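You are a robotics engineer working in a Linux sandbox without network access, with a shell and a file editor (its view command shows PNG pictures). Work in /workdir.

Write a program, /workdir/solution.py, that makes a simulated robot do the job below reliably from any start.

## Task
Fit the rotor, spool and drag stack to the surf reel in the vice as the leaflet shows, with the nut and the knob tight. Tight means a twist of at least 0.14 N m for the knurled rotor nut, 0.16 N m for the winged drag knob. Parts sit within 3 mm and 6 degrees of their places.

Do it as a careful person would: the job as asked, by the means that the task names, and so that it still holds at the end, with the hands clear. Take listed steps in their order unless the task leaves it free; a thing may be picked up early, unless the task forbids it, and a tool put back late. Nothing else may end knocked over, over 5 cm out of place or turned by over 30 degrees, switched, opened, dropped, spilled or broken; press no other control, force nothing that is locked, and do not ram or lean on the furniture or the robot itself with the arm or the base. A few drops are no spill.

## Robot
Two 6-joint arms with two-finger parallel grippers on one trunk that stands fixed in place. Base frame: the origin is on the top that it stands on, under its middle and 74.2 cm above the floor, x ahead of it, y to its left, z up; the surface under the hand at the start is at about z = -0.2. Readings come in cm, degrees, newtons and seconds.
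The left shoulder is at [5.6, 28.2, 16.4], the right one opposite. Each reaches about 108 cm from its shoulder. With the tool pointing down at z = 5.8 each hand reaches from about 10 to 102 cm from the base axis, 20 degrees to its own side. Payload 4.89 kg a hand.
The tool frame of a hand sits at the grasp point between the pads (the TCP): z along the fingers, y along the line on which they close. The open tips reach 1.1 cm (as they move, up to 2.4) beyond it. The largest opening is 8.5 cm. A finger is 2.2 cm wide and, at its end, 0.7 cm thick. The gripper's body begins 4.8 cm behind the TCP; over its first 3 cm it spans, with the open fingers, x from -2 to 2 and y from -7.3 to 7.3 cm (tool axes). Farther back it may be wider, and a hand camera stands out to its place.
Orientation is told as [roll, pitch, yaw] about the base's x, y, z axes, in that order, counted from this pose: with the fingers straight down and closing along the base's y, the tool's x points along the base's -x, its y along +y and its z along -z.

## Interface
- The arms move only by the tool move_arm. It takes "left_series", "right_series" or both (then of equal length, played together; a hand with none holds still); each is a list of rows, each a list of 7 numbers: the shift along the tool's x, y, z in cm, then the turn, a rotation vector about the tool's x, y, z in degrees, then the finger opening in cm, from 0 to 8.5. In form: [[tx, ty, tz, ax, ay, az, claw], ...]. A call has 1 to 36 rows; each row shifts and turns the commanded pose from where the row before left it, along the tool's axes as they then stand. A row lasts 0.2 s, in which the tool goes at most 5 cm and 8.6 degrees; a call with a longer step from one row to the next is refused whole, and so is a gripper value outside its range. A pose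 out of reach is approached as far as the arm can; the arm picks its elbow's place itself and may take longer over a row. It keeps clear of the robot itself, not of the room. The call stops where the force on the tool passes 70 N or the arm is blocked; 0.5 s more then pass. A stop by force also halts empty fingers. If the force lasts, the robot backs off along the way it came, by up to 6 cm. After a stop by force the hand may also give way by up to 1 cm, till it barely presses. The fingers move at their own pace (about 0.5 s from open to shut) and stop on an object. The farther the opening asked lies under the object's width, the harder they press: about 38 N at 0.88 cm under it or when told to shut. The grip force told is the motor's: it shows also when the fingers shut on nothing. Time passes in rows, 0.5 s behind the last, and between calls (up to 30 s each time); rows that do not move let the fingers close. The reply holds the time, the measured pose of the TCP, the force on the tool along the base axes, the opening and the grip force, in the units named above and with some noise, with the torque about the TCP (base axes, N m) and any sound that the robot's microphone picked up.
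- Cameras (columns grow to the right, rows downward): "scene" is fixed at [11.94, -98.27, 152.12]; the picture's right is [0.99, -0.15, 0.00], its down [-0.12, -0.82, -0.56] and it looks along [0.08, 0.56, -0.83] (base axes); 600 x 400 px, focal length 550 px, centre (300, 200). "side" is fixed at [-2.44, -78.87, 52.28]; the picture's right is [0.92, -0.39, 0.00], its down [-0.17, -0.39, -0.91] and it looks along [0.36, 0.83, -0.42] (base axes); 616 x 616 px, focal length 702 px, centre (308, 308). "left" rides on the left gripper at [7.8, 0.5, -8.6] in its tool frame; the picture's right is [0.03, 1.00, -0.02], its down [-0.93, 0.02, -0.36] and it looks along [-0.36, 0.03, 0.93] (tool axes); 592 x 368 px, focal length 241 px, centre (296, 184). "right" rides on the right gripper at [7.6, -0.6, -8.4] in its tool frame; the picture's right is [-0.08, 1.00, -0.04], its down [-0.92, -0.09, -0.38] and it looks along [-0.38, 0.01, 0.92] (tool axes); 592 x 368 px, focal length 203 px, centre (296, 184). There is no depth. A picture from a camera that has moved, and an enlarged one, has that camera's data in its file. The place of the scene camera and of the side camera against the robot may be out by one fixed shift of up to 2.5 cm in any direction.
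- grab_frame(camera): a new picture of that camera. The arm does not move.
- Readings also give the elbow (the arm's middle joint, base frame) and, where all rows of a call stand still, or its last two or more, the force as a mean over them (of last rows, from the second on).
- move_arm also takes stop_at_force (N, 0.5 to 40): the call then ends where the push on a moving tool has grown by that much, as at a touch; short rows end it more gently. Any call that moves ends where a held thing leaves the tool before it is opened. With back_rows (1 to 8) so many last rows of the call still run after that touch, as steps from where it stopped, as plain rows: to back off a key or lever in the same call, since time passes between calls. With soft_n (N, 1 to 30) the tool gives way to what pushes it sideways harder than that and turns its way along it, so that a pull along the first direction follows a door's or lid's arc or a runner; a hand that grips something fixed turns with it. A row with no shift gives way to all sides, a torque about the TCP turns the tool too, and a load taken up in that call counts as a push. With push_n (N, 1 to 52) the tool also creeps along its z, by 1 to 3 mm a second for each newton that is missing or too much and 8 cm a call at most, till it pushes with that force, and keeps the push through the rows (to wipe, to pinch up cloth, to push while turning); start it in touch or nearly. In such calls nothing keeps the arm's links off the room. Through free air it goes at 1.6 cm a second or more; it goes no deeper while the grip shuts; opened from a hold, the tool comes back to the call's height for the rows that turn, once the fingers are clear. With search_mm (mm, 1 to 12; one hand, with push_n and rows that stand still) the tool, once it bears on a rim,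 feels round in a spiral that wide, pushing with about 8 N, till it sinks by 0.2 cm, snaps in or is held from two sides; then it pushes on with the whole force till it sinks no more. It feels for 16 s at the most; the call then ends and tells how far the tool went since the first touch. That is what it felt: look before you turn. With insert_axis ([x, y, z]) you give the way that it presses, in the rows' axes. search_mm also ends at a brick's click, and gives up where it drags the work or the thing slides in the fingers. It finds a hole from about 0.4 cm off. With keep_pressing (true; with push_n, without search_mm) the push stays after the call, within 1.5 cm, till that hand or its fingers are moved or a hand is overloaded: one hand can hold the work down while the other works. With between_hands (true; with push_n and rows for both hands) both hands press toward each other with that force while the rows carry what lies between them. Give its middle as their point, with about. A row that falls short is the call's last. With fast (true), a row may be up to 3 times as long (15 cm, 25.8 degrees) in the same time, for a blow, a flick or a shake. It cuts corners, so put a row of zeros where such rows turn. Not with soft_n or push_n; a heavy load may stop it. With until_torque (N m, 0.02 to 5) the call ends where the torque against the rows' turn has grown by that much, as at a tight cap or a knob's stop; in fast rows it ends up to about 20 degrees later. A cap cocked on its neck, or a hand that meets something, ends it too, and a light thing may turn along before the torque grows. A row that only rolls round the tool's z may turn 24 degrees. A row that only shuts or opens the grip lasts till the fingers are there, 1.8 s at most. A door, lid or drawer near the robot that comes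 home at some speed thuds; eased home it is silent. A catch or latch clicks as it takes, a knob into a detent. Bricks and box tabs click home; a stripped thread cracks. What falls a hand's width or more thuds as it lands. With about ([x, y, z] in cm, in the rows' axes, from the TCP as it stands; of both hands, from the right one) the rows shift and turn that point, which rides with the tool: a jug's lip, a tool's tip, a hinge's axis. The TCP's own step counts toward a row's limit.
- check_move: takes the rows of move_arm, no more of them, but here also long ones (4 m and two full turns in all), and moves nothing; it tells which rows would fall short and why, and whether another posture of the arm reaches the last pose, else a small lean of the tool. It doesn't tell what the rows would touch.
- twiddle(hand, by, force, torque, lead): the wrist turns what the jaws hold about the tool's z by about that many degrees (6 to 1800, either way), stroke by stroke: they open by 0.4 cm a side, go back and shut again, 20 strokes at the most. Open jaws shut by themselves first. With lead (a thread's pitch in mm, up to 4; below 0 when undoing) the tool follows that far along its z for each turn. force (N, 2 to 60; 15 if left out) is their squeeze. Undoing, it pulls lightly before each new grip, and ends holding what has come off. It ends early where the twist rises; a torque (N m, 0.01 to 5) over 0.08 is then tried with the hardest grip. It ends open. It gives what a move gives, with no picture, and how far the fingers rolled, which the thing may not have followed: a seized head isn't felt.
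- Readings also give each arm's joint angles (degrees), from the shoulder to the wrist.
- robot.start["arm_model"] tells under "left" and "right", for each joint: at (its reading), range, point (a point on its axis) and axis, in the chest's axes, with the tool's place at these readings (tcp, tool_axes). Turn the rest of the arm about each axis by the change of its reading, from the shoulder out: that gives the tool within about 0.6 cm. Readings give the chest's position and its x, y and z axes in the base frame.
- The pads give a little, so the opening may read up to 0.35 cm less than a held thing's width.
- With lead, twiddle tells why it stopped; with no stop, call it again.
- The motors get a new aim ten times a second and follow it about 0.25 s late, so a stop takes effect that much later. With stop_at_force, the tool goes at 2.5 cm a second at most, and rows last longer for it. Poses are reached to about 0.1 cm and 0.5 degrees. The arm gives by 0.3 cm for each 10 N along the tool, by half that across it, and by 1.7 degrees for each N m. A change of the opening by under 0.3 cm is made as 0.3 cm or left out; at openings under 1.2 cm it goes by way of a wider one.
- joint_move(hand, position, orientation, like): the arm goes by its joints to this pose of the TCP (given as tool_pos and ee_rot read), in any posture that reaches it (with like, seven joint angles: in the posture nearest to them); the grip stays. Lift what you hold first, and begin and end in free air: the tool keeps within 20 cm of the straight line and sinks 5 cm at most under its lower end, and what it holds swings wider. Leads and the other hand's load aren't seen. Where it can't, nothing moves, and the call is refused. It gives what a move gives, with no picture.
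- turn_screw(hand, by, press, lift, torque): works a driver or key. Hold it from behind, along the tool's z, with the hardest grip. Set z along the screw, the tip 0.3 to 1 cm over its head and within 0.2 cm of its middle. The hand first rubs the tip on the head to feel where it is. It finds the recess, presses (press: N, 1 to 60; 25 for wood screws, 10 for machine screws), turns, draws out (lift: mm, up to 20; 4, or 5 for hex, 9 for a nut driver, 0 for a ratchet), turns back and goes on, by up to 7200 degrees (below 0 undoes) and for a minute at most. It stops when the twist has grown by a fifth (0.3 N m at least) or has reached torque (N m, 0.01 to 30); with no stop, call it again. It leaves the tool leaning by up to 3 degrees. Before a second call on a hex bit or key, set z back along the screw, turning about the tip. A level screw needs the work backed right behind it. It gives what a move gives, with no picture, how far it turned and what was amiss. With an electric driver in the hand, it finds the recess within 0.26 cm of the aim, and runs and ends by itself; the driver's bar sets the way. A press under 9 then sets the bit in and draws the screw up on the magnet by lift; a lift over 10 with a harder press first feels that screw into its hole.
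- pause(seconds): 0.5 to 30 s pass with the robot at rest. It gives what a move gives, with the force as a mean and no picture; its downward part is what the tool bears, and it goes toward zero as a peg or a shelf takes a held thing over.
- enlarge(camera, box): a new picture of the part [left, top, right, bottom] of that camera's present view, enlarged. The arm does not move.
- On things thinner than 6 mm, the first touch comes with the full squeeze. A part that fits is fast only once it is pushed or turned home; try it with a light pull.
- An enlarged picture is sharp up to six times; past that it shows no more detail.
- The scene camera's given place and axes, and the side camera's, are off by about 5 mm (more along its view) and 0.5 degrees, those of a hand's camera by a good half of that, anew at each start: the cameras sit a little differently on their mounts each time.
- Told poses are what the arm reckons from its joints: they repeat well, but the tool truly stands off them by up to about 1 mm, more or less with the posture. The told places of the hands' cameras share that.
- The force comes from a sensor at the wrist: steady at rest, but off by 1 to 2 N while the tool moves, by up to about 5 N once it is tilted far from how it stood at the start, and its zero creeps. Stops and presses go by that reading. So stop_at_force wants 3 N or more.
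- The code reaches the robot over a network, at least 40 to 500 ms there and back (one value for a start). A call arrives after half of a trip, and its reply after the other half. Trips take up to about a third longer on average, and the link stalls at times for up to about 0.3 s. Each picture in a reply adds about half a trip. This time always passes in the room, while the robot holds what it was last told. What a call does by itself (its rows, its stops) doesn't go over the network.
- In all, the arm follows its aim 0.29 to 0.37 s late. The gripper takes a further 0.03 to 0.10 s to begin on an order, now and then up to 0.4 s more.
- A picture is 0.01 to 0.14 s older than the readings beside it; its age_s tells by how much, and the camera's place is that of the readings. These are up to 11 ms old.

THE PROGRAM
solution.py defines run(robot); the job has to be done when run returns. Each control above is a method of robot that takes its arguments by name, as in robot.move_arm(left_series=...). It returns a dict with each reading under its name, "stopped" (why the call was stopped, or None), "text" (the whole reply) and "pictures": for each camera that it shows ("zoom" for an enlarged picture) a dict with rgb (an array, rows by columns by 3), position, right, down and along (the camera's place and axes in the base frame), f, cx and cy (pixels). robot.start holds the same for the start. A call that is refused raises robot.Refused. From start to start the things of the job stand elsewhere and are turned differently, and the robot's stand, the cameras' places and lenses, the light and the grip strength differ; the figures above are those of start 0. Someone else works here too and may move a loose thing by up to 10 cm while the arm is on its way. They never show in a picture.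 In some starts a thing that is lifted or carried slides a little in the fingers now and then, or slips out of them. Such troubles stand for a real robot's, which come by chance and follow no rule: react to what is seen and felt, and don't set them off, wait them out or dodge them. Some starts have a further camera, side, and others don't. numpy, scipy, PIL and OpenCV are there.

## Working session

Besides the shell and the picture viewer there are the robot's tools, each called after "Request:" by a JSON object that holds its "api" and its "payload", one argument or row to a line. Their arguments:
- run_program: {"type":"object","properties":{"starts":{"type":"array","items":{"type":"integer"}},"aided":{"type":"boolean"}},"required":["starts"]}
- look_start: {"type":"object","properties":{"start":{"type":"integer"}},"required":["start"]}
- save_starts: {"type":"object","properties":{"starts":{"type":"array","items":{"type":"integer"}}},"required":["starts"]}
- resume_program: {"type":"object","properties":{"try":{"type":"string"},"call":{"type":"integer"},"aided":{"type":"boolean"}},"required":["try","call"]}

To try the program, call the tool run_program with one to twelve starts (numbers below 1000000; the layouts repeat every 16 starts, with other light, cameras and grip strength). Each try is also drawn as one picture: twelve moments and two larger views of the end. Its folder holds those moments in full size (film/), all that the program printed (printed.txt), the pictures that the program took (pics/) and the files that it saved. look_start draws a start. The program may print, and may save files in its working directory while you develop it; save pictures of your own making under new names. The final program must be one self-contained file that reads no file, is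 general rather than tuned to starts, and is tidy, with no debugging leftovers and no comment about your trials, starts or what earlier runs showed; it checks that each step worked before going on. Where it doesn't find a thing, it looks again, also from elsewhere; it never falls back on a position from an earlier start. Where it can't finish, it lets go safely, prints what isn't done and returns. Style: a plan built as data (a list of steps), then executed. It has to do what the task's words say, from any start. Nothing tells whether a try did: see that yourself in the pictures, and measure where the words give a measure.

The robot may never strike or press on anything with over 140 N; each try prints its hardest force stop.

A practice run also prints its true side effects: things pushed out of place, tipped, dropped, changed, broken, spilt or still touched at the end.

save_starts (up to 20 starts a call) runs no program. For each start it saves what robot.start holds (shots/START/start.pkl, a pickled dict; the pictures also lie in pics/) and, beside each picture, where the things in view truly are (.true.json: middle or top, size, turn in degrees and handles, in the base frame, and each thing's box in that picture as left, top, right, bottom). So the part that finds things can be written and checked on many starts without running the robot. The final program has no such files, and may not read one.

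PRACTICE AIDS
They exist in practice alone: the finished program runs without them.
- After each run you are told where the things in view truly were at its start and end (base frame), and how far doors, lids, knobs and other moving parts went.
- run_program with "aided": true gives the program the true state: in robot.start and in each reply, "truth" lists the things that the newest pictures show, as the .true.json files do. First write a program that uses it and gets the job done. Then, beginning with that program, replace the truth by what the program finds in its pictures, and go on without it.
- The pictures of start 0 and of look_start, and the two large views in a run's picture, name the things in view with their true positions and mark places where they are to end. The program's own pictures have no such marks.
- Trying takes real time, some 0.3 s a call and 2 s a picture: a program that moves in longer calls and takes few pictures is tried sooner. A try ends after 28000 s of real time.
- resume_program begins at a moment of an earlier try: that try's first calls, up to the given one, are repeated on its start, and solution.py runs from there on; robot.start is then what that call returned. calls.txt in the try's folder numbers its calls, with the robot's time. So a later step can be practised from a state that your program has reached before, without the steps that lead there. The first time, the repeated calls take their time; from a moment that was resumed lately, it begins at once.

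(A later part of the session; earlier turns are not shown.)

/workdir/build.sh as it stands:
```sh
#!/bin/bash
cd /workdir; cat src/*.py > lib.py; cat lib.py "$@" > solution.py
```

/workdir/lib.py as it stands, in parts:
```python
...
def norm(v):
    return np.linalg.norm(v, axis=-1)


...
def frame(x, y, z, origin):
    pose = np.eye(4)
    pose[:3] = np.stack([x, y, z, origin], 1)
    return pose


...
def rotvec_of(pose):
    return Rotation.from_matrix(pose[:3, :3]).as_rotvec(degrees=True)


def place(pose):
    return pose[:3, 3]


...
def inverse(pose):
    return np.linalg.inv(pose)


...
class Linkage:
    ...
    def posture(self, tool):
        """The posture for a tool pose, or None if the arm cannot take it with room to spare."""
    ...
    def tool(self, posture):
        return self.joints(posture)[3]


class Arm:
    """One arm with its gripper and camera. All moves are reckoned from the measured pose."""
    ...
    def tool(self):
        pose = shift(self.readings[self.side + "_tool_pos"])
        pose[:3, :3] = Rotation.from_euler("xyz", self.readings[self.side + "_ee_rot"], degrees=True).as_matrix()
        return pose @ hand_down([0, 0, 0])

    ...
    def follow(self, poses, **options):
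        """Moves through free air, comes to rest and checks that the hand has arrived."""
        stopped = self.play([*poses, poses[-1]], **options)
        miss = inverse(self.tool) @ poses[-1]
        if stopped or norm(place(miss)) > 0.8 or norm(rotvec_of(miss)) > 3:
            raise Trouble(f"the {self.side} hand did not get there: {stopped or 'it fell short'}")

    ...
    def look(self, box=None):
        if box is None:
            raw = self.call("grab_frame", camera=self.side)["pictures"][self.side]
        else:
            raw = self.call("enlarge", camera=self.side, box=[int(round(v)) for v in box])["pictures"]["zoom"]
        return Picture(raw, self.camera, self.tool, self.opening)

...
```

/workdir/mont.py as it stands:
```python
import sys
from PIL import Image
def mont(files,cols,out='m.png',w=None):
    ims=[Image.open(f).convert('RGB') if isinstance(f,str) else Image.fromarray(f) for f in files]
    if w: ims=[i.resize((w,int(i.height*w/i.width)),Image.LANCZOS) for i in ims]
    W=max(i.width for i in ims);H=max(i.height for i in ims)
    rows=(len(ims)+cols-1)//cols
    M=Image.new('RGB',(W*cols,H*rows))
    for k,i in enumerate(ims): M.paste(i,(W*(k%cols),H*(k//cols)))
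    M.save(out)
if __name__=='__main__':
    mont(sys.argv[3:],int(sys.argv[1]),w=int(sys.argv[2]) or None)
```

View /workdir/runs/015_start4/film.png

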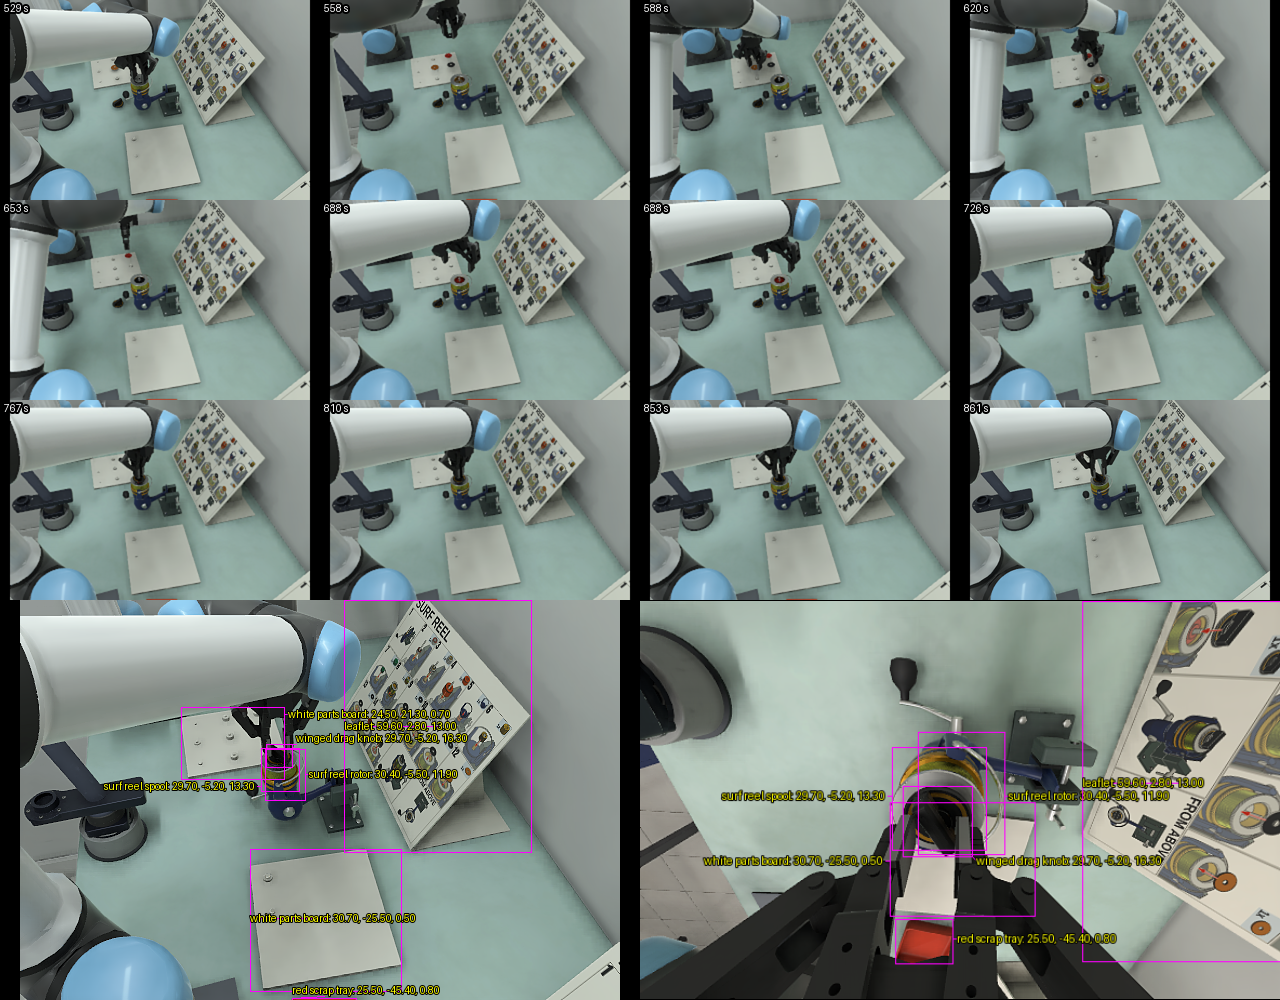

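```bash
cd /workdir
cat > x10.py <<'EOF'
import pickle
def swing(a,q1):
    q0=a.linkage.posture(a.tool)
    T=[a.linkage.tool(q0+(q1-q0)*s) for s in np.linspace(0,1,41)]
    n=int(np.ceil(40*max(max(norm(place(u)-place(v))/4.5,norm(rotvec_of(inverse(u)@v))/7.8) for u,v in zip(T,T[1:]))))
    a.follow([a.linkage.tool(q0+(q1-q0)*s) for s in np.linspace(0,1,n+1)[1:]])
PARK=np.array([0,-10,40,-80,0,0.])
def run(robot):
    rd=dict(robot.start);L,R=Arm(robot,rd,'left'),Arm(robot,rd,'right')
    out=dict(start=robot.start,pics=[],truth={})
    def tr():
        for t in rd.get('truth',[]):out['truth'][t['name'],tuple(t['centre'])]=t
    tr()
    try:
        swing(R,PARK)
        for a,s in((L,1),(R,-1)):
            mount=inverse(a.lens.tool)@a.lens.pose
            for x,y in((36,26),(36,8),(18,8),(18,26)):
                cam=frame(Y,X,-Z,np.array([x,y*s,48]))
                swing(a,a.linkage.posture(cam@inverse(mount)))
                for box in(None,(148,72,444,256)):
                    v=a.look(box);tr();out['pics'].append(vars(v)|{'camera':a.side})
            swing(a,PARK)
        out['scene']=robot.grab_frame(camera='scene')['pictures']['scene']
    finally: pickle.dump(out,open('survey.pkl','wb'))
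EOF
./build.sh x10.py
```

```text
(no output)
```

Request:
{"api": "run_program", "payload": {
  "starts": [0,1,5,9],
  "aided": true
}}

```text
start 0: the program ran to its end; ended at 40 s after 28 calls; force stops 0; side effects: none; picture: runs/016_start0/film.png
truly, at the start (base frame, cm): pinion bearing middle [23.6, -10.8, 1.0], turned -33.0 degrees; roller clutch middle [33.2, -3.6, 0.6], turned -152.0 degrees; clutch hood middle [37.7, -36.6, 0.7], turned -1.0 degrees; surf reel rotor middle [39.2, -17.2, 3.5], turned 160.0 degrees; click wheel middle [43.8, 10.5, 0.2], turned 13.0 degrees; surf reel spool middle [25.3, -20.1, 2.8], turned -43.0 degrees; carbon drag disc middle [29.8, 13.8, 1.5], turned -92.0 degrees; steel drag disc middle [28.2, 20.2, 1.5], turned 109.0 degrees; carbon drag disc middle [35.1, 21.8, 1.5], turned -87.0 degrees; bronze drag disc middle [26.7, 26.8, 1.5], turned 98.0 degrees; carbon drag disc middle [36.6, 15.3, 1.5], turned 118.0 degrees; pressure plate middle [33.6, 28.4, 1.7], turned -63.0 degrees; knurled rotor nut middle [26.6, -4.6, 0.5], turned 18.0 degrees; winged drag knob middle [36.9, 38.9, 0.9], turned -111.0 degrees; leaflet middle [60.1, 1.0, 13.1], turned -81.0 degrees; white parts board middle [31.6, -20.3, 0.6], turned -85.0 degrees
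truly, at the end (base frame, cm): pinion bearing middle [23.6, -10.8, 1.0], turned -33.0 degrees; roller clutch middle [33.2, -3.6, 0.6], turned -152.0 degrees; clutch hood middle [37.7, -36.6, 0.7], turned -1.0 degrees; surf reel rotor middle [39.2, -17.2, 3.5], turned 160.0 degrees; click wheel middle [43.8, 10.5, 0.2], turned 13.0 degrees; surf reel spool middle [25.3, -20.1, 2.8], turned -43.0 degrees; carbon drag disc middle [29.8, 13.8, 1.5], turned -92.0 degrees; steel drag disc middle [28.2, 20.2, 1.5], turned 109.0 degrees; carbon drag disc middle [35.1, 21.8, 1.5], turned -87.0 degrees; bronze drag disc middle [26.7, 26.8, 1.5], turned 98.0 degrees; carbon drag disc middle [36.6, 15.3, 1.5], turned 118.0 degrees; pressure plate middle [33.6, 28.4, 1.7], turned -63.0 degrees; knurled rotor nut middle [26.6, -4.6, 0.5], turned 18.0 degrees; winged drag knob middle [36.9, 38.9, 0.9], turned -111.0 degrees

start 1: the program ran to its end; ended at 34 s after 28 calls; force stops 0; side effects: none; picture: runs/016_start1/film.png
truly, at the start (base frame, cm): pinion bearing middle [28.6, -11.8, 0.5], turned 169.0 degrees; roller clutch middle [23.0, -36.3, 0.1], turned 136.0 degrees; clutch hood middle [35.4, -7.0, 0.8], turned -9.0 degrees; surf reel rotor middle [23.7, 3.4, 2.2], turned -34.0 degrees; click wheel middle [13.4, -7.9, -0.3], turned 175.0 degrees; surf reel spool middle [46.2, -25.3, 2.3], turned -121.0 degrees; carbon drag disc middle [36.6, 16.6, 1.0], turned 124.0 degrees; steel drag disc middle [41.3, 25.1, 1.0], turned 79.0 degrees; carbon drag disc middle [43.3, 18.6, 1.0], turned -77.0 degrees; bronze drag disc middle [34.7, 23.1, 1.0], turned 114.0 degrees; carbon drag disc middle [32.7, 29.5, 1.0], turned -50.0 degrees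; pressure plate middle [39.4, 31.5, 1.2], turned 94.0 degrees; knurled rotor nut middle [49.5, -6.9, 0.0], turned -120.0 degrees; winged drag knob middle [6.5, 21.1, 0.4], turned 138.0 degrees; leaflet middle [62.0, -0.8, 12.5], turned -84.0 degrees; white parts board middle [35.0, 23.2, 0.3], turned -73.0 degrees
truly, at the end (base frame, cm): pinion bearing middle [28.6, -11.8, 0.5], turned 169.0 degrees; roller clutch middle [23.0, -36.3, 0.1], turned 136.0 degrees; clutch hood middle [35.4, -7.0, 0.8], turned -9.0 degrees; surf reel rotor middle [23.7, 3.4, 2.2], turned -34.0 degrees; click wheel middle [13.4, -7.9, -0.3], turned 175.0 degrees; surf reel spool middle [46.2, -25.3, 2.3], turned -121.0 degrees; carbon drag disc middle [36.6, 16.6, 1.0], turned 124.0 degrees; steel drag disc middle [41.3, 25.1, 1.0], turned 79.0 degrees; carbon drag disc middle [43.3, 18.6, 1.0], turned -77.0 degrees; bronze drag disc middle [34.7, 23.1, 1.0], turned 114.0 degrees; carbon drag disc middle [32.7, 29.5, 1.0], turned -50.0 degrees; pressure plate middle [39.4, 31.5, 1.2], turned 94.0 degrees; knurled rotor nut middle [49.5, -6.9, 0.0], turned -120.0 degrees; winged drag knob middle [6.5, 21.1, 0.4], turned 138.0 degrees

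start 5: the program ran to its end; ended at 38 s after 28 calls; force stops 0; side effects: none; picture: runs/016_start5/film.png
truly, at the start (base frame, cm): pinion bearing middle [22.6, 14.8, 0.8], turned -94.0 degrees; roller clutch middle [44.5, -9.4, 0.0], turned 143.0 degrees; clutch hood middle [38.8, -0.9, 0.9], turned 151.0 degrees; surf reel rotor middle [9.4, 20.8, 2.1], turned 60.0 degrees; click wheel middle [15.0, 30.9, -0.4], turned -125.0 degrees; surf reel spool middle [28.5, -1.5, 2.2], turned -120.0 degrees; carbon drag disc middle [39.0, 41.7, 0.9], turned -83.0 degrees; steel drag disc middle [37.7, 48.3, 0.9], turned 96.0 degrees; carbon drag disc middle [30.9, 46.9, 0.9], turned -79.0 degrees; bronze drag disc middle [32.0, 40.4, 0.9], turned -60.0 degrees; carbon drag disc middle [29.6, 53.5, 0.9], turned 92.0 degrees; pressure plate middle [36.4, 54.9, 1.1], turned 106.0 degrees; knurled rotor nut middle [29.0, 60.9, -0.1], turned 129.0 degrees; winged drag knob middle [21.7, 23.7, 0.3], turned 164.0 degrees; white parts board middle [29.4, 6.5, 0.0], turned -94.0 degrees; leaflet middle [54.3, 24.0, 12.4], turned -91.0 degrees
truly, at the end (base frame, cm): pinion bearing middle [22.6, 14.8, 0.8], turned -94.0 degrees; roller clutch middle [44.5, -9.4, 0.0], turned 143.0 degrees; clutch hood middle [38.8, -0.9, 0.9], turned 151.0 degrees; surf reel rotor middle [9.4, 20.8, 2.1], turned 60.0 degrees; click wheel middle [15.0, 30.9, -0.4], turned -125.0 degrees; surf reel spool middle [28.5, -1.5, 2.2], turned -120.0 degrees; carbon drag disc middle [39.0, 41.7, 0.9], turned -83.0 degrees; steel drag disc middle [37.7, 48.3, 0.9], turned 96.0 degrees; carbon drag disc middle [30.9, 46.9, 0.9], turned -79.0 degrees; bronze drag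 disc middle [32.0, 40.4, 0.9], turned -60.0 degrees; carbon drag disc middle [29.6, 53.5, 0.9], turned 92.0 degrees; pressure plate middle [36.4, 54.9, 1.1], turned 106.0 degrees; knurled rotor nut middle [29.0, 60.9, -0.1], turned 129.0 degrees; winged drag knob middle [21.7, 23.7, 0.3], turned 164.0 degrees

start 9: the program crashed; ended at 6 s after 1 calls; force stops 0; side effects: none; picture: runs/016_start9/film.png
truly, at the start (base frame, cm): pinion bearing middle [70.4, 16.3, 1.5], turned -15.0 degrees; roller clutch middle [52.0, 16.6, 0.7], turned -88.0 degrees; clutch hood middle [77.6, 2.7, 0.8], turned -153.0 degrees; surf reel rotor middle [84.0, 27.2, 3.6], turned -85.0 degrees; click wheel middle [46.1, 27.4, 0.3], turned 0.0 degrees; surf reel spool middle [92.5, 32.2, 2.1], turned -113.0 degrees; carbon drag disc middle [39.7, 28.3, 1.6], turned -4.0 degrees; steel drag disc middle [41.4, 35.1, 1.6], turned 161.0 degrees; carbon drag disc middle [33.2, 29.9, 1.6], turned -7.0 degrees; bronze drag disc middle [34.9, 36.7, 1.6], turned -179.0 degrees; carbon drag disc middle [26.8, 31.5, 1.6], turned -9.0 degrees; pressure plate middle [28.4, 38.3, 1.8], turned 168.0 degrees; knurled rotor nut middle [57.1, 4.2, 0.6], turned -11.0 degrees; winged drag knob middle [26.3, 0.8, 1.0], turned -87.0 degrees; white parts board middle [33.3, 30.3, 0.9], turned -14.0 degrees; leaflet middle [56.8, 56.8, 13.1], turned -8.0 degrees
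truly, at the end (base frame, cm): pinion bearing middle [70.4, 16.3, 1.5], turned -15.0 degrees; roller clutch middle [52.0, 16.6, 0.7], turned -88.0 degrees; clutch hood middle [77.6, 2.7, 0.8], turned -153.0 degrees; surf reel rotor middle [84.0, 27.2, 3.6], turned -85.0 degrees; click wheel middle [46.1, 27.4, 0.3], turned 0.0 degrees; surf reel spool middle [92.5, 32.2, 2.1], turned -113.0 degrees; carbon drag disc middle [39.7, 28.3, 1.6], turned -4.0 degrees; steel drag disc middle [41.4, 35.1, 1.6], turned 161.0 degrees; carbon drag disc middle [33.2, 29.9, 1.6], turned -7.0 degrees; bronze drag disc middle [34.9, 36.7, 1.6], turned -179.0 degrees; carbon drag disc middle [26.8, 31.5, 1.6], turned -9.0 degrees; pressure plate middle [28.4, 38.3, 1.8], turned 168.0 degrees; knurled rotor nut middle [57.1, 4.2, 0.6], turned -11.0 degrees; winged drag knob middle [26.3, 0.8, 1.0], turned -87.0 degrees; white parts board middle [33.3, 30.3, 0.9], turned -14.0 degrees; leaflet middle [56.8, 56.8, 13.1], turned -8.0 degrees
Traceback (most recent call last):
  File "solution.py", line 488, in run
    swing(R,PARK)
    ~~~~~^^^^^^^^
  File "solution.py", line 479, in swing
    a.follow([a.linkage.tool(q0+(q1-q0)*s) for s in np.linspace(0,1,n+1)[1:]])
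    ~~~~~~~~^^^^^^^^^^^^^^^^^^^^^^^^^^^^^^^^^^^^^^^^^^^^^^^^^^^^^^^^^^^^^^^^^^
  File "solution.py", line 433, in follow
    raise Trouble(f"the {self.side} hand did not get there: {stopped or 'it fell short'}")
<run_path>.Trouble: the right hand did not get there: stopped in row 23 (right hand): the arm was blocked; the commanded pose is now the measured one
```

View /workdir/runs/016_start9/film.png

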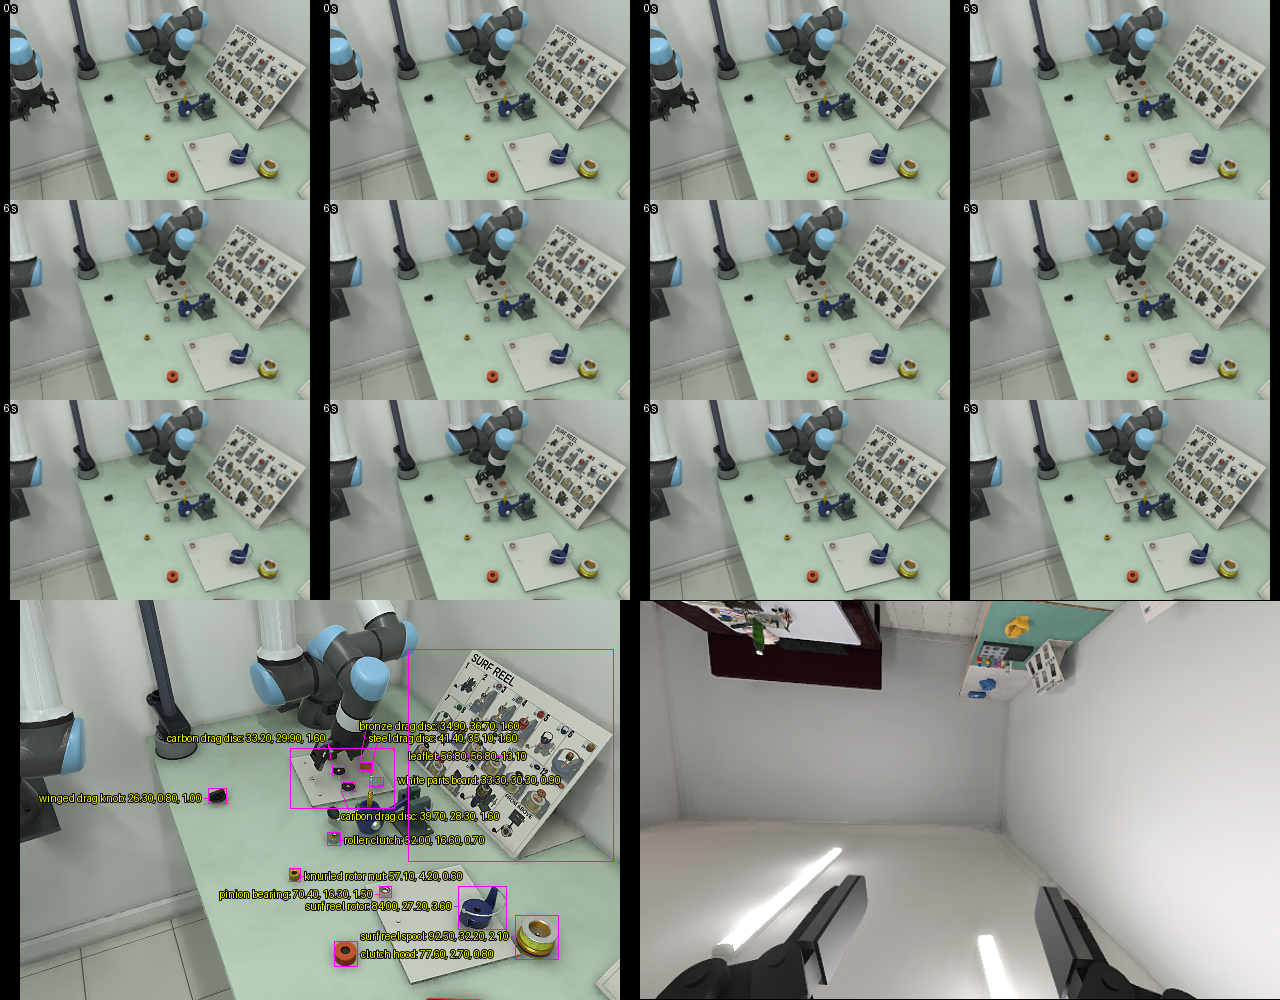

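```bash
cd /workdir && python -c "
import pickle
from mont import mont
d=pickle.load(open('runs/016_start1/survey.pkl','rb'))
mont([d['pics'][i]['rgb'] for i in (0,1,4,5,6,7,8,9)],2)"
```

```text
(no output)
```

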